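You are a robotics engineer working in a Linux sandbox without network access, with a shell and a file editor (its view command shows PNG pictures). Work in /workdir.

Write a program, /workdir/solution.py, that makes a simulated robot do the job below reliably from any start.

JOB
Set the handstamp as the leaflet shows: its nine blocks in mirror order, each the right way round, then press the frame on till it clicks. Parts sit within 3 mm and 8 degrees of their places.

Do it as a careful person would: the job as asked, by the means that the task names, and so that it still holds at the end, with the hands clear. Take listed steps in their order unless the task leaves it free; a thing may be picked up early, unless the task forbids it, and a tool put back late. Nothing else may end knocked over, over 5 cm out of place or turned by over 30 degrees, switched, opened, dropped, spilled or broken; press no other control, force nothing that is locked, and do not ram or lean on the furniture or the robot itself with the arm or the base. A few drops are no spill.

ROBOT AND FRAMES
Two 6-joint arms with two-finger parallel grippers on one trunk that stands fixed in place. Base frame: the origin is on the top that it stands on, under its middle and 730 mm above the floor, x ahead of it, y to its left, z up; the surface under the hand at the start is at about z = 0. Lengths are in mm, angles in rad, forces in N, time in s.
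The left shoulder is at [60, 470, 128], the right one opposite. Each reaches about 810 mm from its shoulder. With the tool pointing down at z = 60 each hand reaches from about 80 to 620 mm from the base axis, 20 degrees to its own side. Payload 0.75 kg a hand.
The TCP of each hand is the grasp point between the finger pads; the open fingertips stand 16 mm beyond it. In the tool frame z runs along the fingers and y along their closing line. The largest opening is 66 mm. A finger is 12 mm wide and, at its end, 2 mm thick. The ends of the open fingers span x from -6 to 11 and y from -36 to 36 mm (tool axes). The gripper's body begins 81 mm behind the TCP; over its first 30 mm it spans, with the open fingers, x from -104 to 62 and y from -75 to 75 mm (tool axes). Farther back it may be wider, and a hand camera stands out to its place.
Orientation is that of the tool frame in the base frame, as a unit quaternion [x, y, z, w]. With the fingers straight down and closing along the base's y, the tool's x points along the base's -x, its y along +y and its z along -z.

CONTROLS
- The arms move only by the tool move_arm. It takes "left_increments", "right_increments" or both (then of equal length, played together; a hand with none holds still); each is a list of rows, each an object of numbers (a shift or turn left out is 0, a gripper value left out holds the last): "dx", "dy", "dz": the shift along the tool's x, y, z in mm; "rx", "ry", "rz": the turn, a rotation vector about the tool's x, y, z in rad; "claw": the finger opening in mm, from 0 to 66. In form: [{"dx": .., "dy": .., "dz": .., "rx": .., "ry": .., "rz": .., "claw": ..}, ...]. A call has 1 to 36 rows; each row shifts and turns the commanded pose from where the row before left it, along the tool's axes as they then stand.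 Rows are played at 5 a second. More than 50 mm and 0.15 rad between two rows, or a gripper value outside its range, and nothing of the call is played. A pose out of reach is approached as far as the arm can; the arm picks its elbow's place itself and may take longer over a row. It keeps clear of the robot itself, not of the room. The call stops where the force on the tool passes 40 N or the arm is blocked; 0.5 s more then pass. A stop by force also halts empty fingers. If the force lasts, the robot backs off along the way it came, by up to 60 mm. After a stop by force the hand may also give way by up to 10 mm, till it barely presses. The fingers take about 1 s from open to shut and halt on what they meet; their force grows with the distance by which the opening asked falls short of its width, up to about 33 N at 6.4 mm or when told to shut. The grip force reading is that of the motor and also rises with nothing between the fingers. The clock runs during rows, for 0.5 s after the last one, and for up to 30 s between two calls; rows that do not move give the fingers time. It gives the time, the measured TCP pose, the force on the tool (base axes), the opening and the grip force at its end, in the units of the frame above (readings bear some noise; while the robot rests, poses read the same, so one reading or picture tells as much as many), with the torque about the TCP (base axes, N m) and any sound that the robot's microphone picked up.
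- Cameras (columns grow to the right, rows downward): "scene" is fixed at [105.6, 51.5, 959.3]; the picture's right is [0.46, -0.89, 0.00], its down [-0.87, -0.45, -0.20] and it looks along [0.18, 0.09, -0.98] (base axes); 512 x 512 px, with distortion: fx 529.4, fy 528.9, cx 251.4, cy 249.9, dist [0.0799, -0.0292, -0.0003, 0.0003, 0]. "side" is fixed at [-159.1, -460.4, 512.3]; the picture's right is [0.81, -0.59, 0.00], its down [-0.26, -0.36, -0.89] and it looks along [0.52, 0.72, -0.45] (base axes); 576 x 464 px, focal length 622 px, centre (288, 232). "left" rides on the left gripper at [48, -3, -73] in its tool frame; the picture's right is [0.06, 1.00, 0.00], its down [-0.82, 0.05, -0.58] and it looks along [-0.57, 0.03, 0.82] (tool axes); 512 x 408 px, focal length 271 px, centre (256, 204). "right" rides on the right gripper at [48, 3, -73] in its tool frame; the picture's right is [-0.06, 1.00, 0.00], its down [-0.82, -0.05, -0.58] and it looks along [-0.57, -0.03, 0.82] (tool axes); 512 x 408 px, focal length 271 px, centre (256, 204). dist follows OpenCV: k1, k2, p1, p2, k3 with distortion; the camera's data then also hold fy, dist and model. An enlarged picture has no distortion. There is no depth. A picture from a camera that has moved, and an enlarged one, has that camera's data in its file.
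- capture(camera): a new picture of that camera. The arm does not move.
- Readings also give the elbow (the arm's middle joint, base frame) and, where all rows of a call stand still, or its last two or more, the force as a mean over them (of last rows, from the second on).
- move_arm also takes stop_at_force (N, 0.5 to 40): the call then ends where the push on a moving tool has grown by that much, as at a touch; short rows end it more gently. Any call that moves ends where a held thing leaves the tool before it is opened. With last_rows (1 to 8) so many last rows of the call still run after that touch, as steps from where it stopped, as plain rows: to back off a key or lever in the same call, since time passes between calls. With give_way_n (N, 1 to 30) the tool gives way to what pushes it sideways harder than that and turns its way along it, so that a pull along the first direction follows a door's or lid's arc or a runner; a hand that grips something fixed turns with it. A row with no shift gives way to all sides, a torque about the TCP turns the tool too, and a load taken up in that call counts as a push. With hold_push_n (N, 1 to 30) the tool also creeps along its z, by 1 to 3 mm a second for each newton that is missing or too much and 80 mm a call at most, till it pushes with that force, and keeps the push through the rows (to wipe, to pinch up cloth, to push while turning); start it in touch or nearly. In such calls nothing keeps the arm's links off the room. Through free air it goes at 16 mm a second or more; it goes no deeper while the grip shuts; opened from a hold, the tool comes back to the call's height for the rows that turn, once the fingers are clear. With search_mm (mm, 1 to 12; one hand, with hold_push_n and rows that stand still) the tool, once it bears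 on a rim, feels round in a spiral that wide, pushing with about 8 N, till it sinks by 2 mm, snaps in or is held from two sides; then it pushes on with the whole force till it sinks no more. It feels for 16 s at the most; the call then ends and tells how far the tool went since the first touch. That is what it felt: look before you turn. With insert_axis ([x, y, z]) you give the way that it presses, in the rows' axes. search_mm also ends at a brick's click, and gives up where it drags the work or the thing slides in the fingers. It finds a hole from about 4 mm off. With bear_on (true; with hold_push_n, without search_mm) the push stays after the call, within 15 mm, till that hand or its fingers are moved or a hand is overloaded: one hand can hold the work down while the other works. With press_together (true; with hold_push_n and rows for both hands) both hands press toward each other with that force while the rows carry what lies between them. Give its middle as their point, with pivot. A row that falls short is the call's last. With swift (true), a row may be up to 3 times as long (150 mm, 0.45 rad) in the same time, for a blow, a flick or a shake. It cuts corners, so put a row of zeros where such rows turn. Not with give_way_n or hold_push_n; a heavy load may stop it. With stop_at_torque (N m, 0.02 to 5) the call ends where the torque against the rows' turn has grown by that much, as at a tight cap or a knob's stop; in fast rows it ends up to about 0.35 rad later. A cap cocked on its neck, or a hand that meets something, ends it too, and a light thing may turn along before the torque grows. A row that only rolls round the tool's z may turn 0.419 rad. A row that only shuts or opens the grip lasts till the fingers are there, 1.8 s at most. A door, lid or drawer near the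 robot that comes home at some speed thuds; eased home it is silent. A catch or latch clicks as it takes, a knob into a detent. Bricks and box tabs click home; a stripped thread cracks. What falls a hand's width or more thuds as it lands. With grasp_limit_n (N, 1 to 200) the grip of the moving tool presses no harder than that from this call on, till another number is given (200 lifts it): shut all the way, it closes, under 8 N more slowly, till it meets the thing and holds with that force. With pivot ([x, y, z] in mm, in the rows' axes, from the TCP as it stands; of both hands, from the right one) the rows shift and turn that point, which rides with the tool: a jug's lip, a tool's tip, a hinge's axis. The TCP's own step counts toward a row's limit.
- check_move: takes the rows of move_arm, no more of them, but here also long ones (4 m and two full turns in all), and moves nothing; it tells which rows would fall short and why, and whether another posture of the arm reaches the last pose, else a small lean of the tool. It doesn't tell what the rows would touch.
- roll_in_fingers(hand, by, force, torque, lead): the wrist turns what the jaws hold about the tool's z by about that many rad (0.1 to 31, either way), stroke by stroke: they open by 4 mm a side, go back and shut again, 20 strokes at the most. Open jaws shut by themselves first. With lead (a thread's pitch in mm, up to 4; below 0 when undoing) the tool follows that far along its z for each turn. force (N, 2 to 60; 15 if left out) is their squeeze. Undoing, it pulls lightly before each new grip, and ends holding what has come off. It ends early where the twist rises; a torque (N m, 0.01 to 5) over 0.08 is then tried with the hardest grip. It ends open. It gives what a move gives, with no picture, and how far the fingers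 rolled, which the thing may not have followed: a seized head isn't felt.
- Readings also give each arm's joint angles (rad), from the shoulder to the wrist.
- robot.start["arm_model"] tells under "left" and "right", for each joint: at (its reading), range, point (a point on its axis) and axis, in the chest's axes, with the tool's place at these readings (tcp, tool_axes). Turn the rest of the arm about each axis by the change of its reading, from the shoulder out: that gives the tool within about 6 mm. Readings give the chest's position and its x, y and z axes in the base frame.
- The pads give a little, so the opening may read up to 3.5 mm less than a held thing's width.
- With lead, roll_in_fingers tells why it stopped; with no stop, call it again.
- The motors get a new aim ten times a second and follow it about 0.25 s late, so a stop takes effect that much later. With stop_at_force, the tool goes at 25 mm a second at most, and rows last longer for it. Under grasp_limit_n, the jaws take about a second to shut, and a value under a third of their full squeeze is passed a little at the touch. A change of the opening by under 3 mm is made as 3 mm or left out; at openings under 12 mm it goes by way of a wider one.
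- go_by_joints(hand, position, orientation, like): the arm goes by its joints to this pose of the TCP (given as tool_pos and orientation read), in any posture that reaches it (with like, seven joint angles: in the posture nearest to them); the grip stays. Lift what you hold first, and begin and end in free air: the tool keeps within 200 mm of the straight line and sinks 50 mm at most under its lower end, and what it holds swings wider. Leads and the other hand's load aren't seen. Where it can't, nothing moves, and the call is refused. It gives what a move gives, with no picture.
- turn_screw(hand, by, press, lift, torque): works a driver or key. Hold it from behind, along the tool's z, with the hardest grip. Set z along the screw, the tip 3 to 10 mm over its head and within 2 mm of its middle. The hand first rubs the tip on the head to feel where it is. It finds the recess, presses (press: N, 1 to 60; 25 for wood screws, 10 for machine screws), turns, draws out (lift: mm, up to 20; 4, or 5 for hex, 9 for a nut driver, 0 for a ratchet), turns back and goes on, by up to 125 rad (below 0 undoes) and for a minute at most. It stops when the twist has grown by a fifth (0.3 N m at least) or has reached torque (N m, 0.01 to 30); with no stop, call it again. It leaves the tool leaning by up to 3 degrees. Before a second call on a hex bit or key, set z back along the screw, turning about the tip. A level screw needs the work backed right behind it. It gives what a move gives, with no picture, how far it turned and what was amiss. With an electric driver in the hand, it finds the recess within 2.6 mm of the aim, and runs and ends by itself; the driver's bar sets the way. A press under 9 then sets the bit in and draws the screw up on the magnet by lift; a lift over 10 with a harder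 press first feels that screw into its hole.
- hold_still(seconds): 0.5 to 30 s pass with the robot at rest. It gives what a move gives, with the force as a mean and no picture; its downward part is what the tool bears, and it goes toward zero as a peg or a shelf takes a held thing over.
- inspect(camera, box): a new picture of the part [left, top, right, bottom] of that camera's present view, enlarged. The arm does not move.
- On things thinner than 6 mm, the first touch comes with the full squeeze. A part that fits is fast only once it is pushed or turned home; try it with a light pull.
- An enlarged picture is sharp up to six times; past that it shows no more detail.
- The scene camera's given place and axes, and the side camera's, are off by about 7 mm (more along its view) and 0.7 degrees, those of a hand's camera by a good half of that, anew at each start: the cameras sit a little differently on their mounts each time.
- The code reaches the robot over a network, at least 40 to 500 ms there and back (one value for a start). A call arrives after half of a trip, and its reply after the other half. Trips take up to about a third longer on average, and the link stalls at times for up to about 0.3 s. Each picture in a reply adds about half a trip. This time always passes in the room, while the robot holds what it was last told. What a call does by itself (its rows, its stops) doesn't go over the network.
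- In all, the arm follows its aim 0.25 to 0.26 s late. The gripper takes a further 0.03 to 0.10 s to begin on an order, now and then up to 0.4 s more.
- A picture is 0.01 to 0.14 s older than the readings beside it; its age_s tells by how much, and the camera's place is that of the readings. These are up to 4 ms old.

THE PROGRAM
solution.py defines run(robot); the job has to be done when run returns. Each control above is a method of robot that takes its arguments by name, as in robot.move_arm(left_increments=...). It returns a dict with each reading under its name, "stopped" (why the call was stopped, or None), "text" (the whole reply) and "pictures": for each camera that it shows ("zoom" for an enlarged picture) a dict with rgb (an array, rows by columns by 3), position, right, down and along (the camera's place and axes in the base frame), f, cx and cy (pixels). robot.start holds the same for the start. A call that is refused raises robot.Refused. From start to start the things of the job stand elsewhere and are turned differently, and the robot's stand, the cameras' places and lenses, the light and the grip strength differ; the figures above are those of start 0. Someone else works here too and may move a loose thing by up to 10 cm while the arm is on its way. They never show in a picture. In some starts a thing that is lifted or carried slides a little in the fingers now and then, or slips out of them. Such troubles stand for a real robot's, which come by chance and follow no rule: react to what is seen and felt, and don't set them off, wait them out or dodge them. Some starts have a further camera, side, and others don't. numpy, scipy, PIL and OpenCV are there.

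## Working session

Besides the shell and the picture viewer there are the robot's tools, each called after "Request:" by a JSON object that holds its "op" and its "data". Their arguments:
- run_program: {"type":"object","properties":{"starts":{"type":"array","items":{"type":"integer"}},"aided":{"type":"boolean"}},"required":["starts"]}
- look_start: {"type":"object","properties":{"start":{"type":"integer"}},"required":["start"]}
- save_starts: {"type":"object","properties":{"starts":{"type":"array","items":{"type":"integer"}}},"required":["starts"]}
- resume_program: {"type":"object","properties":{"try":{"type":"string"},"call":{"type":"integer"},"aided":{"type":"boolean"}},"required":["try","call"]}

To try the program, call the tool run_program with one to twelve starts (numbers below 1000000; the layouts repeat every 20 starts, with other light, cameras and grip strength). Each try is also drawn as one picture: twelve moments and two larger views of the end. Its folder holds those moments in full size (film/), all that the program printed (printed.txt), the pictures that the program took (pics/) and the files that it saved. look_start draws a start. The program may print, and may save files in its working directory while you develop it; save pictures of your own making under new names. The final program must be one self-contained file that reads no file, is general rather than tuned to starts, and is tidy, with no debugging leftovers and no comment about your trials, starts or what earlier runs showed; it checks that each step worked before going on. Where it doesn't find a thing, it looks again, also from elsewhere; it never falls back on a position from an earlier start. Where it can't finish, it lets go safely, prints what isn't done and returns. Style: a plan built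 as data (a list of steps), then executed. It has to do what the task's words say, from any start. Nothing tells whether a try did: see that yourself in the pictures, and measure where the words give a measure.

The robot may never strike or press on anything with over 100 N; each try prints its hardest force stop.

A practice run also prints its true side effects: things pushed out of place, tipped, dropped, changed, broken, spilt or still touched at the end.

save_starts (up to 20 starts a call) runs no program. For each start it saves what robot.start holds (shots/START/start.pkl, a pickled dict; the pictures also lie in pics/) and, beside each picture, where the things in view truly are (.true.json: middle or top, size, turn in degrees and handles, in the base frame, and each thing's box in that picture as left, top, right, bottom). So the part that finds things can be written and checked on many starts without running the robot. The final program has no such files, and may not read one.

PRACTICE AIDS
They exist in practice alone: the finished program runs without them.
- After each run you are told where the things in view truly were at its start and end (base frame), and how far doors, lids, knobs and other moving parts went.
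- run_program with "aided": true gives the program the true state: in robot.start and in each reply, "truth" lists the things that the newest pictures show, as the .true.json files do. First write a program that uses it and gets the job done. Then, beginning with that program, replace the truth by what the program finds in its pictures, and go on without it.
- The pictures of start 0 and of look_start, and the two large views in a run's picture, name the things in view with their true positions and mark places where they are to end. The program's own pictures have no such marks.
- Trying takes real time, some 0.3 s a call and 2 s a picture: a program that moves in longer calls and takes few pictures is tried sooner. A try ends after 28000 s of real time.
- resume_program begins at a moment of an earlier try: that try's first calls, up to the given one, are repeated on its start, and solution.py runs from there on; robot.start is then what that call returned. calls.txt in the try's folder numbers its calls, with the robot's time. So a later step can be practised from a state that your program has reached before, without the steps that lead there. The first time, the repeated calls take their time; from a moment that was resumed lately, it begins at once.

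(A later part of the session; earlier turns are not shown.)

```bash
cd /workdir && sed -n 360,700p src/f_job.py; cat src/g_plan.py; cat debug.py hooks.py dev.py
```

```text
        far = np.max([np.linalg.norm(spots - arm.chain.shoulder, axis=1) for arm, _ in takers], 0)
        order = np.argsort(0.05 * abs(far - 400) + (far - 540).clip(0) - room.clip(max=45))
        for spot, yaw in itertools.product(spots[order[:200]], TURNS):
            T = pose(spot) @ spin(yaw_of(self.bench.holder) + yaw)
            if self.suits(part, T, takers):
                return T
        raise Setback("there is no room to put a block down")

    def relay_spot(self, arm, glyph, grip):
        """Where to stand a block so that it can be taken straight to its pocket."""
        setters = [(cost, other, pinch(0, 12, 0, pitch)) for other in self.arms
                   for pitch, cost in self.setting_costs(other, glyph).items()]
        return self.free_spot(glyph, [(arm, grip), cheapest(setters, f"the pocket of {glyph} is out of reach")])

    def ways_on(self, xs, height):
        """The cost, arm, grip and way round of the ways to bring a hand onto the frame on the holder."""
        for arm, x, yaw, pitch in itertools.product(self.arms, xs, TURNS[:2], (0.0, 0.2, 0.4)):
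            grip = pinch(x, height, 0, pitch)
            cost = strain(arm, self.holder_for[arm] @ spin(yaw) @ grip) + pitch_cost(pitch) + 5 * abs(x - xs[0])
            if cost < np.inf:
                yield cost, arm, grip, spin(yaw)

    def plan_frame(self):
        """The arm, the grip, the frame's pose for that grip, and its way round on the holder."""
        options = []
        for (cost, arm, grip, way), yaw in itertools.product(self.ways_on(FRAME_GRIPS, 2), TURNS[:2]):
            frame, holder = self.bench.frame @ spin(yaw), self.bench.holder @ way
            cost += strain(arm, self.for_arm(arm, frame) @ grip) + 150 * abs(yaw_of(inv(holder) @ frame))
            cost += max(norm((T @ grip)[:3, 3] - arm.chain.shoulder) for T in (frame, holder))
            tight = max(4 - self.clearance("frame", frame @ grip, 48), 0)
            options.append((cost + 100 * tight, arm, grip, frame, way))
        return cheapest(options, "the frame is out of reach")

    # ------------------------------------------------------------ picking up and putting down

    def look_for(self, arm, guess, grip, opening, sight):
        """The pose of a part as it shows from high above its grip, or failing that from nearby."""
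        above = guess @ grip @ shift(z=(guess @ grip)[2, 3] - TRAVEL_Z)
        places = [above, guess @ grip] + [above @ shift(*aside) for aside in ((25, 0), (0, 20), (0, -20))]
        for place in [T for T in places if reaches(arm, T)][:3]:
            self.travel(arm, place, claw=opening)
            try:
                part = sight(arm, guess, 25)
            except Setback:
                continue
            if norm((part - guess)[:2, 3]) < 22 and abs(yaw_of(inv(guess) @ part)) < 0.3:
                return part
            break
        raise Setback("the part is not where it was")

    def pick(self, arm, name, guess, grip, opening, force, sight):
        """Brings the open fingers down to their grip on a part, looking where it is on the way, and lifts it."""
        self.taken_from = guess
        part = self.look_for(arm, self.for_arm(arm, guess), grip, opening, sight)
        arm.move(aim(arm, part, shift(z=30) @ grip), pace=15)
        part = sight(arm, part, 10)
        for _ in range(6):
            arm.approach(aim(arm, part, shift(z=18) @ grip))
            part = sight(arm, part, 8)
            off = (inv(part) @ arm.tool @ inv(grip))[:3, 3]
            if norm(off[:2]) < 1.3:
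                break
        if norm(off[:2]) > 2.5:
            raise Setback("the fingers do not get over the part")
        level = arm.tool[2, 3] - off[2]
        arm.sink(arm.chain.forward(arm.aimed)[0][2, 3] - level)
        for _ in range(2):
            if arm.tool[2, 3] > level + 1.5 and arm.push < 8:
                arm.sink(0.8 * (arm.tool[2, 3] - level))
        if arm.tool[2, 3] > level + 4:
            self.blocked.append(guess @ grip)
            raise Setback("the fingers do not get down beside the part")
        arm.grip(0, force)
        self.load, self.held = name, inv(grip)
        if not opening - 16 < arm.opening < opening - 5:
            self.release(arm)
            raise Setback("the fingers missed the part")
        arm.rise(25, learn=False)
        self.gauge(arm)

    def release(self, arm):
        arm.grip(min(max(arm.opening, 14) + 9, 66))
        self.load = None
        arm.rise(25, learn=False)

    def put_down(self, arm, spot):
        """Lowers the held part onto the board till it bears there, and lets go."""
        spot = self.for_arm(arm, spot)
        self.travel(arm, spot @ inv(self.held))
        try:
            self.gauge(arm)
        finally:
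            goal = shift(z=12) @ spot @ inv(self.held)
            arm.move(shift(z=10) @ goal, pace=15)
            arm.approach(goal)
            for _ in range(8):
                height, push = arm.tool[2, 3], arm.push
                if not arm.sink(3) or height - arm.tool[2, 3] < 1.2 and arm.push > max(push + 1.5, 5):
                    break
            self.release(arm)

    def fit_in(self, arm, place, sight, top, margins, levels):
        """Lines the held part up just above the top of what takes it, and lowers it through the levels.

        place gives the pose that the part's heights count from, sight its shift and turn from there;
        margins tells from that how much of the play it uses up.
        """
        def hover(height, descent, bias):
            goal = aim(arm, place(), shift(*bias, top + height) @ inv(self.held), self.held[:3, 3])
            arm.approach(goal, descent, -place()[:3, 0])

        sight(6)
        hover(20, 20, (0, 0))
        sight(3)
        bias, landings = np.zeros(2), 0
        for attempt in range(24):
            hover(3.3, 10, bias)
            off = start = sight(0)
            if norm(off[:2] - bias) > 4.5:
                raise Setback("the part does not line up with its place")
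            if margins(off - np.r_[bias, 0, 0, 0, 0]) > 0.5 + 0.03 * attempt:
                continue
            for level in levels:
                arm.sink(off[2] - level)
                off = sight(0)
                if off[2] > level + 2.5 and arm.push < 6:
                    arm.sink(off[2] - level)
                    off = sight(0)
                if off[2] > level + 2.5:
                    break
            else:
                return off[2]
            landings += 1
            bias = ((start - off)[:2] * 0.6 * (landings < 3)).clip(-0.6, 0.6)
            bias += turned(np.array([0.2 + 0.13 * landings, 0]), 2.4 * landings)
            arm.rise(top + 8 - off[2], learn=False)
        raise Setback("the part does not go into its place")

    def bring(self, arm, place, *fitting):
        """Carries the held part to its place and fits it in, measuring it anew where it slides on the way."""
        for _ in range(5):
            self.travel(arm, place() @ inv(self.held))
            try:
                return self.fit_in(arm, place, *fitting)
            except Slid:
                self.lift(arm)
                asides = [shift(*self.bench.holder[:2, 1] * y) @ arm.tool for y in (45, -45, 0)]
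                arm.move(next((T for T in asides if reaches(arm, T)), arm.tool))
                self.gauge(arm, True)
                self.check_hold()
        raise Setback("the part keeps sliding in the fingers")

    def check_hold(self):
        tips, pitch = apply(inv(self.held), FINGERTIPS), np.arctan2(-self.held[0, 2], -self.held[2, 2])
        low, high = (-1, 6) if self.load == "frame" else (9.5, 20)
        if not -0.33 < pitch < 0.55 or not low < tips[2] < high:
            raise Setback("the part sits badly in the fingers")

    def let_go(self):
        """Puts down what a hand still holds, on a free spot or else where it came from, and draws the hands back."""
        arm = self.working
        if self.load and arm.opening < 8:
            self.load = None
        if self.load in GLYPHS:
            with contextlib.suppress(Setback):
                self.put_down(arm, self.relay_spot(arm, self.load, inv(self.held)))
        if self.load:
            with contextlib.suppress(Setback):
                self.put_down(arm, self.taken_from)
        self.take_turn(None)

    # ------------------------------------------------------------ the steps

    def prepare(self):
        """Parks both arms and has each camera find its own fingers."""
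        for arm in self.arms * (not self.prepared):
            arm.anchor()
            arm.move(self.home(arm), claw=36)
            for nudge in ((0, 0, -40), (-50, 0, -40), (0, 60, -60), (40, -40, -60), (0, 0, 0)):
                if arm.find_fingers():
                    break
                arm.move(shift(*nudge) @ self.home(arm))
            else:
                raise Setback(f"the {arm.side} camera does not show its fingers clearly")
        self.prepared = True

    def survey(self):
        self.take_turn(None)
        if not self.bench.row_is_in_place(self.scene.take):
            holder = self.bench.find_holder(self.scene.take)
            self.bench.holder = self.search("the holder", self.bench.find_holder) if holder is None else holder
            self.take_turn(None)
        self.bench.take_stock(self.scene.take)

    def true_arms(self):
        """Has each arm find the holder, and again if that has moved. Under the frame it is followed from above."""
        for arm in self.arms[::-1]:
            if self.laid:
                self.holder_for[arm] = self.bench.holder @ inv(self.trued[arm][0]) @ self.trued[arm][1]
            elif arm in self.lost or norm((self.trued[arm][0] - self.bench.holder)[:3]) > 3:
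                self.sight_holder(arm)

    def set_block(self, glyph):
        for _ in range(6):
            if glyph in self.bench.seated:
                return
            if glyph not in self.bench.blocks:
                self.recover(glyph)
                continue
            arm, block, grip, direct = self.plan_block(glyph)
            if self.bench.in_pocket(glyph, block, 6):
                self.travel(arm, self.for_arm(arm, block) @ grip, claw=23)
                if self.is_seated(arm, glyph):
                    return
            spot = None if direct else self.relay_spot(arm, glyph, grip)
            self.pick(arm, glyph, block, grip, width_in(grip) + 8, 20, functools.partial(self.sight_block, glyph))
            if direct:
                try:
                    return self.seat_block(arm, glyph)
                except Setback:
                    self.failures[arm, glyph] += 1
                    raise
            self.put_down(arm, spot)
            self.bench.blocks[glyph] = spot
        raise Setback(f"block {glyph} cannot be brought to its pocket")

    def recover(self, glyph):
        """Looks for a block that does not show upright from above, and stands it up if it has fallen."""
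        self.take_turn(None)
        fallen = self.bench.find_fallen(self.scene.take)
        if fallen is None:
            with contextlib.suppress(Setback):
                self.bench.blocks[glyph] = self.search(glyph, lambda look: self.bench.find_blocks(look).get(glyph))
                return
            fallen = self.search(f"block {glyph}", self.bench.find_fallen)
        self.stand_up(fallen)
        self.survey()

    def stand_up(self, block):
        """Takes a fallen block with the hand leaning toward its head, and puts it down leaning the other way."""
        takers = {arm: [(arm, grip) for grip in RIGHTING] for arm in self.arms}
        arm = next((arm for arm in self.arms if self.suits(FALLEN, block, takers[arm])), None)
        if arm is None:
            arm, grip = self.plan_fallen(block)
            spot = self.free_spot(FALLEN, [(arm, grip), *takers[arm]])
            self.pick(arm, FALLEN, block, grip, 25, 20, self.sight_fallen)
            self.put_down(arm, spot)
            block = spot
        self.pick(arm, FALLEN, block, RIGHTING[0], 25, 20, self.sight_fallen)
        self.put_down(arm, block @ RIGHTING[1] @ self.held)

    def seat_block(self, arm, glyph):
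        def pocket():
            return self.holder_for[arm] @ shift(POCKET_X[glyph])

        self.check_hold()
        height = self.bring(arm, pocket, lambda search: self.sight_pocket(arm, search), 0.0,
                            lambda off: max(abs(off[:2]) + abs(off[5]) * np.array(FOOT[1::-1])), (-4.5,))
        arm.sink(height + POCKET[2] + 0.3)
        self.release(arm)
        if not self.is_seated(arm, glyph):
            raise Setback(f"block {glyph} does not stand in its pocket")

    def check_row(self):
        self.survey()
        if self.bench.seated != set(TEXT):
            raise Setback("the row does not read as it should")

    def lay_frame(self):
        if self.laid:
            return
        if self.bench.frame is None:
            self.bench.frame = self.search("the frame", self.bench.find_frame)
        arm, grip, frame, way = self.plan_frame()
        self.travel(arm, self.holder_for[arm] @ way @ grip, claw=48)
        self.sight_row(arm, self.look_along(arm, self.holder_for[arm] @ way, 0, 20), 7)
        self.pick(arm, "frame", frame, grip, 48, 200, self.sight_frame)
        self.check_hold()
        self.link.sounds = ""
        self.bring(arm, lambda: self.holder_for[arm] @ way, lambda search: self.sight_window(arm, way, search), ROW_TOP,
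                   lambda off: max(0.6 * abs(off[0]), abs(off[1]) + 64 * abs(off[5])), (ROW_TOP - 6.5, FRAME_REST))
        self.release(arm)
        self.laid, self.bench.frame = True, None

    def press_frame(self):
        """Presses with a fingertip on each of the frame's rails."""
        for x in (0, -40, 40):
            options = [(cost + 100 * norm(gap(arm.tool, self.bench.holder @ way @ press)[3:])
                        + 100 * (arm is not self.working), arm, press, way)
                       for cost, arm, press, way in self.ways_on([x], FRAME_REST + FRAME[2])]
            if self.clicked or not options:
                continue
            arm, press, way = cheapest(options, "the frame is out of reach")
            self.travel(arm, self.holder_for[arm] @ way @ press, claw=24)
            self.sight_stamp(arm, way, 6)
            for height in (20, 5):
                arm.approach(aim(arm, self.holder_for[arm] @ way, shift(z=height) @ press))
                self.sight_stamp(arm, way, 3)
            for _ in range(24):
                if not arm.sink(2.5) or self.clicked or arm.push > 38:
                    break
            arm.rise(30, learn=False)
        if not self.clicked:
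            raise Setback("the frame does not click")
# ---------------------------------------------------------------- the plan

PLAN = [
    ("get the hands ready", Job.prepare),
    ("find the holder and the parts", Job.survey),
    ("find the holder with each hand", Job.true_arms),
    *((f"set block {glyph}", Job.set_block, glyph) for glyph in TEXT),
    ("check the row", Job.check_row),
    ("lay the frame on", Job.lay_frame),
    ("press the frame till it clicks", Job.press_frame),
    ("check the stamp with the hands clear", Job.check_row),
]
TRIES = 5


def run(robot):
    """Goes through the plan; after a setback it looks again and takes up what is still to do."""
    job, setbacks = Job(robot), collections.Counter()
    while True:
        try:
            for title, step, *arguments in PLAN:
                step(job, *arguments)
            print("The stamp is set and its frame has clicked on.")
            return
        except (Setback, robot.Refused) as trouble:
            print(f"{title}: {trouble}")
            setbacks[title] += 1
        try:
            job.let_go()
        except (Setback, robot.Refused) as trouble:
            print(f"letting go: {trouble}")
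        if setbacks[title] >= TRIES:
            titles = [step[0] for step in PLAN]
            print("Not done: " + "; ".join(titles[titles.index(title):]))
            return

# ================================================================ DEBUG LAYER
import sys, pickle, traceback, time
np.set_printoptions(precision=2, suppress=True, linewidth=200)
LOG = open("log.txt", "w")
STATE = {"clock": 0, "call": 0, "truth": {}, "n": 0, "fits": []}
def log(*a):
    print("%6.1f c%d" % (STATE["clock"], STATE["call"]), *a, file=LOG, flush=True)
def p6(T):
    return np.r_[T[:3, 3], np.degrees(rotvec(T))]
NAMES={'retaining frame':'frame','letter m block':'M','letter i block':'I','letter n block':'N','letter t block':'T','figure four block':'4','figure seven block':'7','figure two block':'2','figure three block':'3','figure eight block':'8','letter k block':'K','letter a block':'A','figure six block':'6'}
KNOWN = ("stopped", "clock", "text", "pictures", "truth")
class Spy:
    def __init__(s, robot):
        s.r = robot; s.start = robot.start; s.Refused = robot.Refused
        s.rec = open("replies.pkl", "wb")
    def __getattr__(s, name):
        def f(**kw):
            r = getattr(s.r, name)(**kw); STATE["call"] += 1
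            STATE["clock"] = r.get("clock", STATE["clock"])
            for t in r.get("truth") or ():
                now = np.r_[t["centre"], t.get("yaw", 0), t.get("tilt", 0)]; old = STATE["truth"].get(t["name"])
                if old is not None and abs(now - old).max() > 1.5: log("TRUTH" if NAMES.get(t["name"], t["name"]) != getattr(getattr(PLAN, "job", None), "load", None) else "truth", NAMES.get(t["name"], t["name"]), now)
                if old is None or abs(now - old).max() > 1.5: STATE["truth"][t["name"]] = now
            if r.get("stopped"): log("STOPPED", name, r["stopped"])
            for k in r:
                if name != "inspect" and k not in KNOWN and not k.startswith(("left_", "right_", "chest", "stop", "head", "left joints", "right joints")): log("KEY", k, str(r[k])[:200])
            pickle.dump((name, kw, r), s.rec); s.rec.flush()
            return r
        return f
_fit = fit
def fit(shots, model, guess, slack, reaches, screens=(), start=None, middle=None):
    F = _fit(shots, model, guess, slack, reaches, screens, start, middle)
    if sys._getframe(1).f_code.co_name == "fit_fallen" and len(reaches) == 3: return F
    for k, s in enumerate(shots):
        if not hasattr(s, "im"):
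            s.im = s.image.astype(np.uint8)[..., ::-1].copy(); s.name = "f%04d.jpg" % (STATE["call"] - len(shots) + 1 + k); s.n = 0
        for u in edges_in_view(s, model, F.pose, screens)[1]:
            cv2.circle(s.im, tuple(int(v) for v in (u - .5) * 16), 10, [(0, 255, 0), (255, 255, 0), (0, 255, 255)][s.n % 3], -1, cv2.LINE_AA, 4)
        cv2.imwrite(s.name, s.im); s.n += 1
    STATE["fits"].append("%s:%.2f/%.2f/%d" % (sys._getframe(1).f_code.co_name[-8:], F.found, F.red, F.count))
    return F
def wrap_method(cls, name, after=None, before=None):
    inner = getattr(cls, name, None)
    if inner is None: return
    def f(self, *a, **k):
        short = [x.side[0] if isinstance(x, Arm) else round(float(x), 1) if isinstance(x, float) else x for x in a if isinstance(x, (Arm, str, int, float))]
        if before: log(">", name, *short)
        try:
            r = inner(self, *a, **k)
        except Setback as e:
            if not getattr(e, "told", 0): log("SETBACK", name, e, " ".join(STATE["fits"])); STATE["fits"] = []; e.told = 1
            raise
        if after:
            log(" ", name, *short, after(self, r, *a), " ".join(STATE["fits"])); STATE["fits"] = []
        return r
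    setattr(cls, name, f)
import base64, zlib
def snapshot(job, index):
    sides = {arm: arm.side for arm in job.arms}
    state = {k: v for k, v in vars(job).items() if k not in ("link", "arms", "bench", "reader", "scene")}
    state["bench"] = {k: v for k, v in vars(job.bench).items() if k not in ("camera", "reader")}
    state["holder_for"] = {sides[a]: T for a, T in job.holder_for.items()}; state["trued"] = {sides[a]: T for a, T in job.trued.items()}; state["lost"] = [sides[a] for a in job.lost]; state.pop("failures"); state["working"] = sides.get(job.working)
    arms = [{**{k: v for k, v in vars(a).items() if isinstance(v, (np.ndarray, float, int, type(None)))}, "zero": a.chain.zero} for a in job.arms]
    pickle.dump((index, state, arms, {k: v for k, v in job.link.readings.items() if k not in ("pictures", "arm_model")}), open("state%04d.pkl" % STATE["call"], "wb"))
RESUMED = pickle.loads(zlib.decompress(base64.b64decode(RESUME))) if RESUME else None
_init = Job.__init__
def init(job, robot):
    _init(job, robot)
    if RESUMED:
        index, state, arms, readings = RESUMED[1]
        by = {a.side: a for a in job.arms}
        state["holder_for"] = {by[k]: T for k, T in state["holder_for"].items()}; state["trued"] = {by[k]: T for k, T in state["trued"].items()}; state["working"] = by.get(state["working"]); state["lost"] = {by[k] for k in state["lost"]}
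        vars(job.bench).update(state.pop('bench')); vars(job).update(state); job.link.readings = readings
        for a, d in zip(job.arms, arms):
            a.chain.zero = d.pop("zero"); vars(a).update(d)
        PLAN.first = index
    PLAN.job = job
Job.__init__ = init
class Plan(list):
    first = 0
    def __iter__(s):
        first, s.first = s.first, 0
        for i in range(first, len(s)):
            snapshot(s.job, i); yield (s[i][0], getattr(Job, s[i][1].__name__), *s[i][2:])
exec(HOOKS)
PLAN = Plan(PLAN)
_run = run
def run(robot):
    t0 = time.time()
    try:
        spy = Spy(robot)
        if RESUMED:
            spy.start = RESUMED[0]; STATE["call"] = RESUMED[2]
        pickle.dump(("start", {}, spy.start), spy.rec)
        _run(spy)
    except Exception:
        log(traceback.format_exc()); print(traceback.format_exc()[-150:])
    log("END real %.0f" % (time.time() - t0))
for n in ("set_block", "pick", "put_down", "seat_block", "lay_frame", "press_frame", "let_go", "check_row", "prepare", "true_arms"): wrap_method(Job, n, before=True)
def o6(v): return v * np.repeat([1, 57.3], 3)
wrap_method(Arm, "find_fingers", lambda s, r: (bool(r), p6(s.mount)[:3]))
wrap_method(Job, "sight_holder", lambda s, r, arm: p6(spin(np.pi/2) @ s.holder_for[arm]))
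wrap_method(Bench, "take_stock", lambda s, r, *a: "H %s seated %s | %s | F %s" % (p6(s.holder)[[0, 1, 5]], "".join(g for g in TEXT if g in s.seated), " ".join("%s%s" % (g, p6(T)[[0, 1, 5]].round().astype(int).tolist()) for g, T in s.blocks.items()), None if s.frame is None else p6(s.frame)[[0, 1, 5]]))
wrap_method(Job, "sight_block", lambda s, r, g, arm, guess, reach: "d %s tip %s" % (p6(inv(guess) @ r)[[0, 1, 2, 5]], p6(inv(r) @ arm.tool @ inv(pinch(0, 0)))))
wrap_method(Job, "sight_frame", lambda s, r, arm, guess, reach: "d %s tip %s" % (p6(inv(guess) @ r)[[0, 1, 2, 5]], p6(inv(r) @ arm.tool @ inv(pinch(0, 0)))))
wrap_method(Job, "gauge", lambda s, r, *a: "held %s" % p6(inv(s.held) @ inv(pinch(0, 0))))
wrap_method(Job, "sight_pocket", lambda s, r, arm, *a: "off %s H %s" % (o6(r), p6(spin(np.pi/2) @ s.holder_for[arm] @ shift(POCKET_X[s.load]))))
wrap_method(Job, "sight_row", lambda s, r, arm, *a: "H %s" % p6(spin(np.pi/2) @ s.holder_for[arm]))
wrap_method(Job, "sight_window", lambda s, r, arm, *a: "OFF %s held %s" % (o6(r), p6(inv(s.held) @ inv(pinch(0, 0)))))
wrap_method(Job, "plan_block", lambda s, r, g: "%s %s %s clear %.1f" % (r[0].side, p6(r[2] @ inv(pinch(0, 0)))[[2, 4, 5]], r[3], s.clearance(g, r[1] @ r[2], width_in(r[2]) + 8)))
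wrap_method(Job, "plan_frame", lambda s, r: "%s %s %s %s" % (r[0].side, p6(r[1] @ inv(pinch(0, 0)))[[0, 4]], p6(r[2])[5], p6(r[3])[5]))
wrap_method(Job, "free_spot", lambda s, r, *a: p6(r)[[0, 1, 5]])
wrap_method(Arm, "grip", lambda s, r, *a: (s.opening, s.reading("finger_force")))
wrap_method(Arm, "approach", lambda s, r, goal, *a: "miss %s" % o6(gap(goal, s.tool)))
wrap_method(Arm, "sink", lambda s, r, *a: "%s F %s" % (s.tool[:3, 3], s.reading("ft_force")))
wrap_method(Arm, "true_up", lambda s, r, seen, known: "seen %s zero %s" % (p6(inv(known) @ seen), (1000 * (s.chain.zero - s.given.zero)).round()))
wrap_method(Job, "fit_holder", lambda s, r, arm, g, *a: (STATE.update(fits=[]), "%.2f %s" % (r.found, p6(inv(g) @ r.pose)))[1])
wrap_method(Job, "search", lambda s, r, *a: p6(r)[[0, 1, 2, 5]], True)
wrap_method(Job, "sight_fallen", lambda s, r, arm, guess, reach: (STATE.update(fits=STATE["fits"][-1:]), "d %s tip %s" % (p6(inv(guess) @ r), p6(inv(r) @ arm.tool @ inv(pinch(0, 0)))))[1])
wrap_method(Bench, "find_fallen", lambda s, r, *a: (STATE.update(fits=[]), None if r is None else p6(r))[1], True)
wrap_method(Job, "plan_fallen", lambda s, r, *a: "%s %s" % (r[0].side, p6(r[1] @ inv(pinch(0, 0)))))
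wrap_method(Job, "stand_up", None, True)
import glob,pickle,json,sys,os
for f in sorted(glob.glob('/workdir/src/*.py')): exec(compile(open(f).read(),f,'exec'))
from mont import mont
np.set_printoptions(precision=2,suppress=True,linewidth=200)
def draw(shot,model,T,screens=(),im=None,col=(0,255,0),gain=1.0):
    im=np.clip(shot.image*gain,0,255).astype(np.uint8)[...,::-1].copy() if im is None else im
    for u in edges_in_view(shot,model,T,screens)[1]: cv2.circle(im,tuple(int(v) for v in (u-.5)*16),12,col,-1,cv2.LINE_AA,4)
    return im
def label(im,t,y=20): cv2.putText(im,t,(4,y),0,0.55,(0,255,255),1,cv2.LINE_AA); return im
def tool_of(r,side): return pose(r[side+'_tool_pos'],Rotation.from_quat(r[side+'_orientation']).as_matrix())
NAMES={'letter m block':'M','letter i block':'I','letter n block':'N','letter t block':'T','figure four block':'4','figure seven block':'7','figure two block':'2','figure three block':'3','figure eight block':'8','letter k block':'K','letter a block':'A','figure six block':'6'}
def replies(run):
    f=open(glob.glob(f'/workdir/runs/{run}*')[0]+'/replies.pkl','rb');out=[]
    try:
        while 1: out.append(pickle.load(f))
    except EOFError: return out
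class Fake:
    def __init__(s,start): s.start=start
def joint_log(run,side,a,b):
    R=replies(run);L=Link(Fake(R[0][2]));arm=Arm(L,side);cmd=None
    for i,(n,kw,r) in enumerate(R[1:],1):
        if 'clock' in r: L.readings=r
        if n=='go_by_joints' and kw['hand']==side: cmd=pose(kw['position'],Rotation.from_quat(kw['orientation']).as_matrix())
        if n=='move_arm' and side+'_increments' in kw:
            for w in kw[side+'_increments']: cmd=cmd@pose([w.get(k,0) for k in('dx','dy','dz')],rot([w.get(k,0) for k in('rx','ry','rz')]))
            if a<=i<=b:
                q=arm.joints;c=arm.given.inverse(cmd,q);print(i,r['clock'],len(kw[side+'_increments']),'q',(q*1000).round(1),'c-q',((c-q)*1000).round(1),np.array(r[side+'_tool_pos']))
class Replay:
    def __init__(s,run,state=None):
        s.dir=glob.glob(f'/workdir/runs/{run}*')[0];s.R=replies(run)
        calls=sorted(int(f[-8:-4]) for f in glob.glob(s.dir+'/state*.pkl'));s.first=calls[0]
        s.job=Job(Fake(s.R[0][2]));s.by={a.side[0]:a for a in s.job.arms}
        if state is not None: s.load(state)
    def load(s,call):
        index,state,arms,readings=pickle.load(open(s.dir+'/state%04d.pkl'%call,'rb'))
        state['holder_for']={s.by[k[0]]:T for k,T in state['holder_for'].items()};state['working']=None;state.pop('lost',0);state['trued']={s.by[k[0]]:T for k,T in state.get('trued',{}).items()}
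        vars(s.job.bench).update(state.pop('bench'));vars(s.job).update(state)
        for a,d in zip(s.job.arms,arms): a.chain.zero=d.pop('zero');vars(a).update(d)
    def shot(s,call):
        i=call-s.first;n,kw,r=s.R[i]
        s.job.link.readings=next(x[2] for x in s.R[i::-1] if 'clock' in x[2])
        sh=Shot(r['pictures']['zoom']);arm=s.by.get(kw['camera'][0]) if kw['camera'] in('left','right') else None
        if arm: sh.pose=arm.tool@arm.mount
        return sh,arm
def p6(T): return np.r_[T[:3,3],np.degrees(rotvec(T))]
```

```bash
cd /workdir && ls runs | tail -8; ls runs/028*/ | head -30; grep -n "take_stock\|DROP\|SETBACK" runs/028*101*/log.txt 2>/dev/null | cut -c1-330 | head -30; cat xs.py st.py t_fall.py
```

```text
027_start148
027_start149
027_start150
027_start151
028_start100
028_start101
028_start102
028_start105
runs/028_start100/:
calls.txt
f0003.jpg
f0006.jpg
f0008.jpg
f0022.jpg
f0024.jpg
f0025.jpg
f0026.jpg
f0027.jpg
f0029.jpg
f0030.jpg
f0031.jpg
f0032.jpg
f0034.jpg
f0035.jpg
f0036.jpg
f0037.jpg
f0040.jpg
f0054.jpg
f0056.jpg
f0057.jpg
f0058.jpg
f0059.jpg
f0061.jpg
f0062.jpg
f0063.jpg
f0064.jpg
f0066.jpg
f0067.jpg
4:  12.2 c22   take_stock H [279.56 -64.7  -90.02] seated  | I[348, -182, 20] A[263, 197, -75] 2[329, 197, -80] T[263, 142, -100] 3[352, 48, 175] 7[288, 56, 10] M[417, 120, -130] 4[334, -236, -10] 8[258, -253, -10] N[282, -194, -30] 6[265, -329, -85] K[332, -329, -95] | F [ 408.61 -139.08  -86.02] d_holder:1.00/0.00/284 nd_frame
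63: 161.8 c91 DROP M 0.13
64: 161.8 c91 SETBACK seat_block test drop 
67: 174.0 c110   take_stock H [279.57 -64.7  -90.02] seated  | I[348, -182, 20] A[263, 197, -75] 2[329, 197, -80] T[263, 142, -100] 3[352, 48, 175] 7[288, 56, 10] 4[334, -236, -10] 8[258, -253, -10] N[282, -194, -30] 6[265, -329, -85] K[332, -329, -95] | F [ 408.62 -139.1   -86.02] d_holder:1.00/0.00/284 nd_frame:0.99/0.00/709
141: 327.6 c193   take_stock H [279.6  -64.7  -90.01] seated  | I[348, -181, 20] A[263, 197, -75] 2[329, 197, -80] T[263, 142, -100] 3[352, 48, 175] 7[288, 56, 10] 8[258, -253, -10] 4[334, -236, -10] N[282, -194, -30] M[406, -293, 90] 6[266, -329, -85] K[332, -329, -95] | F [ 408.65 -139.08  -86.01] d_holder:1.00/0.00/284 nd_fra
160: 376.9 c214 SETBACK sight_pocket block M has moved in the fingers t_pocket:0.85/0.85/69
201: 435.5 c248 DROP I 0.37
202: 435.5 c248 SETBACK seat_block test drop 
205: 441.9 c265   take_stock H [279.6  -64.7  -90.01] seated M | I[297, -104, 40] A[263, 197, -75] 2[329, 197, -80] T[263, 142, -100] 3[352, 48, 175] 7[288, 56, 10] 4[334, -236, -10] 8[258, -253, -10] N[282, -194, -30] 6[266, -329, -85] K[332, -329, -95] | F [ 408.64 -139.06  -86.01] nd_frame:0.99/0.00/709
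211: 453.3 c268 SETBACK sight_block block I is not where it was 
212: 455.7 c271 SETBACK sight_block block I is not where it was 
213: 458.2 c274 SETBACK sight_block block I is not where it was 
214: 458.2 c274 SETBACK pick the part is not where it was 
217: 463.2 c290   take_stock H [279.6  -64.7  -90.01] seated M | I[297, -104, 40] A[263, 197, -75] 2[329, 197, -80] T[263, 142, -100] 3[352, 48, 175] 7[288, 56, 10] 4[334, -236, -10] 8[258, -253, -10] N[282, -194, -30] 6[266, -329, -85] K[332, -329, -95] | F [ 408.64 -139.06  -86.01] nd_frame:0.99/0.00/711
223: 474.3 c293 SETBACK sight_block block I is not where it was 
224: 476.7 c296 SETBACK sight_block block I is not where it was 
225: 479.1 c299 SETBACK sight_block block I is not where it was 
226: 479.1 c299 SETBACK pick the part is not where it was 
229: 484.2 c315   take_stock H [279.6  -64.7  -90.01] seated M | I[297, -104, 40] A[263, 197, -75] 2[329, 197, -80] T[263, 142, -100] 3[352, 48, 175] 7[288, 56, 10] 4[334, -236, -10] 8[258, -253, -10] N[282, -194, -30] 6[266, -329, -85] K[332, -329, -95] | F [ 408.64 -139.06  -86.01] nd_frame:0.99/0.00/711
235: 495.1 c318 SETBACK sight_block block I is not where it was 
236: 497.6 c321 SETBACK sight_block block I is not where it was 
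237: 500.0 c324 SETBACK sight_block block I is not where it was 
238: 500.0 c324 SETBACK pick the part is not where it was 
241: 505.1 c340   take_stock H [279.6  -64.7  -90.01] seated M | I[297, -104, 40] A[263, 197, -75] 2[329, 197, -80] T[263, 142, -100] 3[352, 48, 175] 7[288, 56, 10] 8[258, -253, -10] 4[334, -236, -10] N[282, -194, -30] 6[266, -329, -85] K[332, -329, -95] | F [ 408.64 -139.06  -86.01] nd_frame:0.99/0.00/710
247: 516.0 c343 SETBACK sight_block block I is not where it was 
248: 518.4 c346 SETBACK sight_block block I is not where it was 
249: 520.8 c349 SETBACK sight_block block I is not where it was 
250: 520.8 c349 SETBACK pick the part is not where it was 
import sys,re
from dev import *
def grab(run,calls):
    f=open(glob.glob(f'runs/{run}*')[0]+'/replies.pkl','rb');out=[]
    for i in range(max(calls)+1):
        n,kw,r=pickle.load(f)
        if i in calls:
            p=glob.glob(f'runs/{run}*')[0]+'/f%04d.jpg'%i
            out.append(label(cv2.imread(p) if os.path.exists(p) else r['pictures']['zoom']['rgb'][...,::-1].copy(),'%s c%d'%(run[-3:],i),45))
    return out
if __name__=='__main__':
    ims=[]
    for a in sys.argv[3:]:
        run,cs=a.split(':');run=run.replace('/','_start');ims+=grab(run,[int(c) for c in cs.split(',')])
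    mont(ims,'v/a.png',int(sys.argv[1]),int(sys.argv[2]))
import sys,re,glob
for d in sys.argv[1:]:
  for f in sorted(glob.glob(f'/workdir/runs/{d}*/log.txt')):
    L=[l for l in open(f)];print(f.split('/')[-2],L[-1].strip())
    cur=None;rows=[]
    for l in L:
        w=l.split()
        if len(w)<4: continue
        if w[2]=='>' and w[3] in('pick','lay_frame','press_frame'): cur={'n':' '.join(w[3:6]),'c':w[1],'app':0,'hov':0,'sink':0,'f':[],'ev':[],'g':[],'b':[]};rows.append(cur)
        if cur is None:
            if w[2] in('SETBACK','STOPPED','KEY'): print('  ',l.strip()[:130])
            continue
        if w[2]=='approach':
            if w[3]=='10': cur['hov']+=1
            elif w[3]=='miss': cur['app']+=1
        if w[2]=='sink': cur['sink']+=1
        if w[2]=='sight_pocket': cur['f'].append(float(w[-1].split(':')[1].split('/')[0]))
        if w[2] in('sight_block','sight_frame'): cur['b'].append(float(w[-1].split(':')[1].split('/')[0]))
        if w[2]=='gauge':
            v=re.search(r'held \[(.*?)\]',l).group(1).split();cur['g'].append('(%.1f %.1f p%.0f %s)'%(float(v[0]),float(v[2]),float(v[4]),w[-1].split(':')[-1][:4] if ':' in w[-1] else ''))
        if w[2]=='put_down' or w[3]=='put_down': cur['ev'].append('relay')
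        if w[2] in('SETBACK','STOPPED','KEY'): cur['ev'].append(w[1]+' '+' '.join(w[3:])[:70])
        if w[2]=='TRUTH' and w[3] not in cur['n'].split()[-1:]: cur['ev'].append(w[1]+' '+' '.join(w[3:]))
    for r in rows: print('  %-5s %-13s a%d h%d s%d'%(r['c'],r['n'],r['app'],r['hov'],r['sink']),'b%.2f'%min(r['b']) if r['b'] else '','p%.2f-%.2f'%(min(r['f']),max(r['f'])) if r['f'] else '',*r['g'],' | '.join(r['ev'])[:260])
from dev import *
import time
ims=[]
def show(sh,b,c,t):
    print(c,'%.2f/%d'%(b.found,b.count),(p6(b.pose),round(b.hue,2)) if b.found else '','%.1fs'%(time.time()-t))
    if b.found: ims.append(label(draw(sh,b.model,b.pose),'%d %.2f'%(c,b.found)))
if len(sys.argv)<2:
  for run,cases in (('023_start109',[(133,221,-34,60),(238,218,-1,60),(273,286,261,10),(346,225,-138,10)]),('023_start116',[(139,283,-22,60),(184,340,87,10),(258,238,-42,10),(258,283,-22,60)])):
    R=replies(run)
    for c,x,y,z in cases:
        sh=Shot(R[c][2]['pictures']['zoom'])
        t=time.time();show(sh,fit_fallen(sh,shift(x,y,z),(35,35)),c,t)
else:
  for run,a in (('023_start109',346),('023_start116',369)):
    R=replies(run)
    for c in range(a+1,a+22):
        if c<len(R) and R[c][0]=='inspect' and R[c][1]['camera']=='scene':
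            sh=Shot(R[c][2]['pictures']['zoom']);w=R[c][1]['box'][2]-R[c][1]['box'][0]
            if w>250: continue
            for z in (10,60):
                mid=sh.on_plane(sh.centre*0+sh.size/2,shift(z=z))
                t=time.time();b=fit_fallen(sh,shift(mid[0],mid[1],z),(100,100))
                if b.found>.5 and z==10: show(sh,b,c,t)
                elif b.found: print('   ',c,z,'%.2f'%b.found,p6(b.pose))
mont(ims,'v/%s.png'%('a' if len(sys.argv)<2 else 'b'),4,420)
```

```bash
cd /workdir && grep -n "DROP\|SETBACK\|stand_up\|find_fallen\|sight_fallen\| grip \|truth\|TRUTH\|put_down\|free_spot\|plan_fallen" runs/028_start105/log.txt | cut -c1-220 | sed -n 1,110p
```

```text
26:  78.6 c56   grip 0 20 (14.0, 19.6) 
27:  81.0 c57 truth M [304. 255.  48.  25.   0.]
30:  83.9 c59 truth M [303. 254. 121.  25.   0.]
31:  85.5 c60 truth M [298. 236. 120.  25.   0.]
32:  88.7 c61 truth M [327. 257.  85.  25.  34.]
33:  90.2 c62 truth M [307. 252.  16.  65.  90.]
34:  90.2 c62   grip 22 (21.8, 0.0) 
35:  91.8 c63   grip 0 (0.0, 25.5) 
36:  91.8 c63 DROP M 0.07
37:  91.8 c63 SETBACK seat_block test drop 
43: 100.4 c81 > find_fallen
44: 100.4 c93   find_fallen [ 285.77  236.1    10.     -0.     -0.   -151.99] 
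45: 100.4 c93 > stand_up
46: 100.4 c93   plan_fallen left [0.  0.  3.5 0.  0.  0. ] 
47: 100.4 c93   free_spot a fallen block [311.9  185.95 -89.76] 
49: 134.6 c95   sight_fallen l 25 d [-2.24 -8.25 -0.29  0.94 -0.22 -0.18] tip [  1.76  11.43 110.34  -0.88   0.27   0.05] t_fallen:1.00/0.00/123
50: 139.1 c97   sight_fallen l 10 d [ 3.85 -0.49 -0.75 -1.11  3.48 -0.49] tip [-7.58 -1.17 35.16  1.41 -3.46  0.45] t_fallen:0.91/0.00/104
52: 143.8 c100   sight_fallen l 8 d [-0.61  1.61  0.3   0.25  4.64 -0.25] tip [-0.6  -1.64 21.36 -0.63 -4.6   0.27] t_fallen:0.79/0.00/90
54: 148.2 c103   sight_fallen l 8 d [ 0.11  0.82  1.38 -0.86  1.42  0.01] tip [-1.13 -0.21 21.29  0.86 -1.31 -0.16] t_fallen:0.75/0.00/85
56: 153.2 c105 TRUTH M [307. 254.  16.   7.  90.]
57: 153.2 c105   grip 0 20 (14.0, 18.4) 
58: 155.6 c106 TRUTH M [306. 254.  39. -28.  90.]
60: 155.6 c106 > put_down l
61: 158.6 c107 TRUTH M [303. 253. 120. -13.  89.]
62: 162.0 c108 TRUTH M [335. 199. 121.  74.  83.]
64: 165.0 c109 TRUTH M [335. 199.  38.  78.  83.]
65: 166.7 c110 TRUTH M [339. 202.  38.  77.  83.]
66: 168.7 c111 TRUTH M [336. 199.  27.  76.  83.]
68: 170.3 c112 TRUTH M [336. 199.  26.  74.  83.]
70: 171.9 c113 TRUTH M [337. 198.  23.  76.  83.]
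72: 173.5 c114 TRUTH M [337. 198.  20.  77.  83.]
74: 175.0 c115 TRUTH M [337. 197.  18.  77.  83.]
76: 176.6 c116 TRUTH M [338. 197.  17.  82.  83.]
78: 178.2 c117 TRUTH M [ 337.  198.   16. -102.   90.]
79: 178.2 c117   grip 23.0 (22.8, 0.0) 
81: 186.1 c121   sight_fallen l 25 d [ 2.3   7.94  4.81  1.84  0.29 -0.46] tip [ 54.68  -2.47 108.81  -1.71  31.2    0.12] t_fallen:0.93/0.00/113
82: 190.1 c123   sight_fallen l 10 d [-0.49 -3.64 -2.43  0.74 -3.29 -0.88] tip [ 3.78  1.4  34.35 -1.51 35.17  0.48] t_fallen:0.95/0.00/93
84: 194.7 c126   sight_fallen l 8 d [ 0.58 -0.94  1.99 -0.19  1.88 -1.1 ] tip [-1.54 -1.04 19.74  0.02 29.64  1.2 ] t_fallen:0.86/0.00/67
86: 199.2 c129   sight_fallen l 8 d [-0.55  0.26 -1.27  0.03  2.42  0.59] tip [-0.92 -0.38 24.15  0.1  29.15 -0.43] t_fallen:0.81/0.00/61
88: 204.7 c131 TRUTH M [336. 199.  16. -29.  90.]
89: 204.7 c131   grip 0 20 (14.0, 18.9) 
90: 207.1 c132 TRUTH M [336. 199.  41. -33.  90.]
92: 207.1 c132 > put_down l
93: 210.0 c133 TRUTH M [335. 199. 122.  -6.  90.]
94: 214.4 c134 TRUTH M [341. 192. 130.  89.  15.]
96: 217.2 c135 TRUTH M [343. 192.  53.  89.  15.]
97: 219.0 c136 TRUTH M [346. 195.  53.  89.  15.]
98: 221.0 c137 TRUTH M [345. 192.  44.  90.  15.]
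100: 222.6 c138 TRUTH M [344. 192.  40.  90.  15.]
102: 224.1 c139 TRUTH M [344. 192.  37.  90.  15.]
104: 225.7 c140 TRUTH M [344. 192.  34.  90.  15.]
106: 227.3 c141 TRUTH M [344. 192.  31.  90.  15.]
108: 228.8 c142 TRUTH M [344. 192.  28.  90.  15.]
110: 230.4 c143 TRUTH M [344. 192.  25.  90.  15.]
113: 233.6 c145 TRUTH M [345. 196.  23.  90.   0.]
114: 233.6 c145   grip 23.0 (22.8, 0.1) 
123: 266.6 c173   grip 0 20 (14.0, 19.6) 
124: 269.0 c174 truth M [345. 195.  44.  91.   1.]
127: 271.9 c176 truth M [344. 194. 117.  91.   1.]
128: 279.3 c177 truth M [222. -24. 120. -90.   4.]
130: 281.3 c179 truth M [232. -20. 109. -90.   3.]
131: 283.1 c180 truth M [229. -21. 109. -90.   3.]
132: 284.9 c181 truth M [230. -22. 112. -90.   3.]
133: 286.9 c182 truth M [223. -23.  91. -90.   4.]
136: 288.8 c184 truth M [229. -21.  87. -90.   2.]
137: 290.8 c185 truth M [222. -24.  75. -90.   3.]
140: 292.7 c187 truth M [226. -21.  88. -90.   1.]
141: 294.8 c188 truth M [220. -24.  76. -90.   2.]
144: 296.7 c190 truth M [221. -25.  68. -90.   2.]
148: 300.0 c193 truth M [220. -25.  64. -90.   0.]
149: 300.0 c193   grip 23.0 (22.8, 0.1) 
161: 331.0 c209   grip 0 20 (14.0, 18.5) 
162: 333.4 c210 truth I [ 271. -110.   46. -179.    0.]
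165: 336.3 c212 truth I [ 272. -111.  117. -180.    1.]
166: 338.2 c213 truth I [ 253.  -78.  116. -180.    1.]
167: 340.8 c214 truth I [ 279.  -88.   93. -175.   34.]
168: 342.3 c215 truth I [ 249. -152.   16.  -45.   90.]
169: 342.3 c215   grip 22 (21.8, 0.1) 
170: 343.9 c216   grip 0 (0.0, 25.8) 
171: 343.9 c216 DROP I 0.32
172: 343.9 c216 SETBACK seat_block test drop 
179: 352.7 c233 > find_fallen
180: 352.7 c245   find_fallen [366.81 350.39  10.     0.     0.   -88.36] 
181: 352.7 c245 > stand_up
182: 352.7 c245   plan_fallen left [0.  0.  3.5 0.  0.  0. ] 
183: 352.7 c245   free_spot a fallen block [311.91 185.95 -89.77] 
185: 387.6 c247   sight_fallen l 25 d [ 27.11  -2.31  14.58   3.25  -2.46 178.46] tip [  30.65   -5.95   96.32   -3.33    1.49 -178.23] t_fallen:0.85/0.00/84
186: 387.6 c247 SETBACK pick the part is not where it was 
193: 393.3 c263 > find_fallen
194: 393.3 c275   find_fallen [ 230.22 -171.91   10.     -0.     -0.   -132.28] 
195: 393.3 c275 > stand_up
196: 393.3 c275   plan_fallen right [  0.    0.    3.5   0.    0.  180. ] 
197: 393.3 c275   free_spot a fallen block [ 333.55 -213.97  -89.77] 
199: 425.7 c277   sight_fallen r 25 d [-4.55 -5.66  3.42 -2.18  0.33 -1.97] tip [   3.47    0.89  105.72   -0.01    3.3  -178.13] t_fallen:0.89/0.00/108
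200: 429.3 c279   sight_fallen r 10 d [-3.83  6.   -3.17 -1.17  0.16 -0.22] tip [   6.14   -3.55   37.07    0.82    2.07 -179.65] t_fallen:0.95/0.00/104
202: 434.1 c282   sight_fallen r 8 d [-1.58  1.25  0.12 -0.05 -0.54 -0.54] tip [   1.68    0.41   20.89   -0.86    0.41 -179.48] t_fallen:0.97/0.00/116
204: 439.0 c285   sight_fallen r 8 d [ 0.42 -0.36  0.65 -0.01 -0.97 -0.01] tip [   0.18    1.71   21.25   -1.62    0.33 -179.86] t_fallen:0.96/0.00/114
206: 444.0 c288   sight_fallen r 8 d [ 0.1  -0.01  0.13  0.16 -0.76  0.06] tip [  0.39   0.6   20.61   1.2   -0.04 179.84] t_fallen:0.97/0.00/115
208: 449.7 c290 TRUTH I [ 248. -152.   16.  159.   90.]
209: 449.7 c290   grip 0 20 (14.0, 18.0) 
210: 452.1 c291 TRUTH I [ 249. -151.   41. -151.   90.]
212: 452.1 c291 > put_down r
213: 454.9 c292 TRUTH I [ 250. -153.  121.  -83.   90.]
214: 458.6 c293 TRUTH I [ 342. -203.  121.  -36.   87.]
216: 461.6 c294 TRUTH I [ 340. -202.   37.  -34.   87.]
217: 463.4 c295 TRUTH I [ 338. -198.   38.  -32.   88.]
218: 465.4 c296 TRUTH I [ 341. -202.   28.  -35.   87.]
220: 466.9 c297 TRUTH I [ 340. -202.   25.  -35.   87.]
222: 468.5 c298 TRUTH I [ 340. -202.   21.  -35.   87.]
224: 470.1 c299 TRUTH I [ 340. -202.   18.  -35.   87.]
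```

```bash
cd /workdir && sed -n 66,142p runs/028_start101/log.txt | cut -c1-200; cat t_right.py
```

```text
 174.0 c94 > prepare
 174.0 c110   take_stock H [279.57 -64.7  -90.02] seated  | I[348, -182, 20] A[263, 197, -75] 2[329, 197, -80] T[263, 142, -100] 3[352, 48, 175] 7[288, 56, 10] 4[334, -236, -10] 8[258, -253, -10] N[28
 174.0 c110 > true_arms
 174.0 c110 > set_block M
 174.0 c110 > find_fallen
 174.0 c122   find_fallen [408.57 -18.71  10.     0.     0.   -32.93] 
 174.0 c122 > stand_up
 174.0 c122   plan_fallen right [  0.    0.    3.5   0.    0.  180. ] 
 174.0 c122   free_spot a fallen block [ 399.49 -294.74  -90.02] 
 174.0 c122 > pick r a fallen block 25 20
 199.3 c124   sight_fallen r 25 d [-5.96  0.51  0.16 -0.9   6.61  0.05] tip [ -5.06  -1.44 101.45 -10.11  -0.11 179.68] t_fallen:0.90/0.00/88
 203.9 c126   sight_fallen r 10 d [ 5.34  0.46  0.02  0.98 -0.17 -0.92] tip [   2.92   -0.05   26.09   -0.24   -2.74 -178.95] t_fallen:0.92/0.00/110
 213.4 c130   approach miss [ 0.24 -0.43  1.9  -0.12 -0.38  0.01] 
 213.4 c131   sight_fallen r 8 d [ 0.12  0.45  2.03 -0.37  0.6   0.01] tip [   0.52   -0.77   21.12    1.55    0.76 -179.98] t_fallen:0.90/0.00/107
 217.6 c132   sink 15.7 [389.75 -14.64  34.68] F [0.6, 1.6, 1.5] 
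 219.3 c133   sink 2.9 [389.91 -14.4   31.69] F [0.7, 2.5, 2.1] 
 221.2 c134 TRUTH M [395. -13.  16.   4.  90.]
 221.2 c134   grip 0 20 (14.0, 17.6) 
 223.7 c135 TRUTH M [394. -14.  38.   8.  90.]
 223.7 c135   gauge r held [  0.    0.    3.5   0.    0.  180. ] 
 223.7 c135 > put_down r
 226.9 c136 TRUTH M [394. -13. 122. -77.  90.]
 230.6 c137 TRUTH M [ 389. -288.  130.  119.   85.]
 230.6 c137   gauge r held [  0.    0.    3.5   0.    0.  180. ] 
 233.7 c138 TRUTH M [ 387. -290.   39.  109.   85.]
 235.6 c139 TRUTH M [ 383. -284.   39.  104.   85.]
 237.7 c140 TRUTH M [ 388. -289.   29.  107.   85.]
 237.7 c140   approach miss [ 0.18 -0.91  0.67 -0.21 -0.07  0.05] 
 239.4 c141 TRUTH M [ 388. -289.   26.  107.   85.]
 239.4 c141   sink 3 [ 380.36 -287.74   38.58] F [1.7, 1.1, 2.1] 
 241.1 c142 TRUTH M [ 388. -289.   23.  107.   85.]
 241.1 c142   sink 3 [ 379.66 -288.25   36.08] F [0.7, 0.0, 2.0] 
 242.8 c143 TRUTH M [ 388. -288.   21.  107.   85.]
 242.8 c143   sink 3 [ 379.86 -287.8    33.6 ] F [0.4, 0.4, 1.4] 
 244.6 c144 TRUTH M [ 388. -288.   18.  108.   85.]
 244.6 c144   sink 3 [ 380.33 -287.83   31.19] F [1.7, 0.1, 2.3] 
 246.3 c145   sink 3 [ 380.65 -287.48   29.18] F [-0.2, -0.1, 9.9] 
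 248.0 c146 TRUTH M [ 389. -287.   16.  115.   88.]
 248.0 c146   sink 3 [ 381.15 -287.21   28.65] F [-0.2, -1.1, 11.2] 
 249.7 c147 TRUTH M [ 390. -287.   16.  128.   89.]
 249.7 c147   sink 3 [ 381.77 -286.75   28.15] F [-1.3, -1.7, 17.0] 
 252.6 c148 TRUTH M [ 390. -286.   16.  -99.   90.]
 252.6 c148   grip 23.0 (22.8, 0.1) 
 255.2 c149 > pick r a fallen block 25 20
 265.8 c152   sight_fallen r 25 d [-6.87  8.93  8.34 -0.22  0.54  1.61] tip [ 63.37 -11.09 107.88   1.26  30.9   -1.34] t_fallen:0.95/0.00/105
 270.4 c154   sight_fallen r 10 d [ 3.19 -0.52 -1.06  0.74  1.12 -0.49] tip [-1.86  1.43 35.1  -0.75 30.52  0.3 ] t_fallen:0.90/0.00/71
 277.7 c157   approach miss [-0.3  -0.47  0.24  0.07  0.03 -0.07] 
 277.7 c158   sight_fallen r 8 d [ 0.28  0.57 -1.36  0.4   2.55  0.01] tip [-0.56 -0.81 24.41 -0.38 29.02 -0.2 ] t_fallen:0.93/0.00/70
 282.0 c159   sink 19.5 [ 387.64 -298.44   32.27] F [0.3, 0.2, 2.2] 
 283.9 c160 TRUTH M [ 388. -286.   16.   88.   90.]
 283.9 c160   grip 0 20 (14.0, 18.8) 
 286.4 c161 TRUTH M [ 387. -286.   40.   84.   90.]
 286.4 c161   gauge r held [ 0.    0.    4.7   0.   31.51  0.  ] 
 286.4 c161 > put_down r
 289.3 c162 TRUTH M [ 388. -287.  120.  103.   89.]
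 293.8 c163 TRUTH M [ 389. -288.  124.   91.   15.]
 293.8 c163   gauge r held [ 0.    0.    4.7   0.   31.51  0.  ] 
 296.7 c164 TRUTH M [ 390. -287.   52.   91.   15.]
 298.7 c165 TRUTH M [ 387. -284.   50.   92.   15.]
 300.8 c166 TRUTH M [ 390. -288.   42.   92.   15.]
 300.8 c166   approach miss [-0.59  1.22  0.61  0.33  0.06  0.21] 
 302.5 c167 TRUTH M [ 390. -288.   38.   92.   15.]
 302.5 c167   sink 3 [ 378.96 -280.52   48.02] F [0.7, 1.5, 1.6] 
 304.2 c168 TRUTH M [ 391. -288.   35.   92.   15.]
 304.2 c168   sink 3 [ 379.15 -280.64   45.43] F [-0.4, 0.6, 1.8] 
 305.9 c169 TRUTH M [ 391. -287.   33.   92.   15.]
 305.9 c169   sink 3 [ 379.42 -280.38   42.84] F [0.5, 1.8, 1.3] 
 307.6 c170 TRUTH M [ 391. -288.   29.   92.   15.]
 307.6 c170   sink 3 [ 378.92 -280.81   39.58] F [0.6, 1.5, 1.5] 
 309.3 c171 TRUTH M [ 391. -288.   25.   92.   15.]
 309.3 c171   sink 3 [ 379.08 -280.76   35.22] F [0.0, -0.5, 1.7] 
 311.0 c172   sink 3 [ 379.48 -280.76   34.6 ] F [1.1, 1.0, 4.2] 
 312.7 c173   sink 3 [ 379.88 -281.2    34.3 ] F [0.7, 2.6, 8.9] 
 314.4 c174 TRUTH M [ 392. -285.   23.   92.    0.]
 314.4 c174   grip 23.0 (22.8, 0.2) 
 327.6 c193   take_stock H [279.6  -64.7  -90.01] seated  | I[348, -181, 20] A[263, 197, -75] 2[329, 197, -80] T[263, 142, -100] 3[352, 48, 175] 7[288, 56, 10] 8[258, -253, -10] 4[334, -236, -10] N[28
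 327.6 c193   plan_block M right [12.  0.  0.] True clear 30.0 
from t_plan import *
for s in range(0,20):
    job=job_for(s);out=[]
    job.bench.blocks.pop('M')
    for arm in job.arms:
        t=time.time()
        try: T=job.free_spot(FALLEN,[(arm,pinch(0,3.5))]+[(arm,g) for g in RIGHTING]);out.append(p6(T)[[0,1,5]].round())
        except Setback as e: out.append('none')
        out.append('%.1f'%(time.time()-t))
    print(s,*out,flush=True)
job=job_for(0);arm=job.arms[0]
for y in (100,200,300):
  for x in (200,280,360):
    print(x,y,[''.join('o' if c==0 else '+' if c<np.inf else '-' for c in [strain(arm,shift(x,y,10)@spin(yaw)@g) for g in RIGHTING]) for yaw in np.arange(8)*np.pi/4])
```

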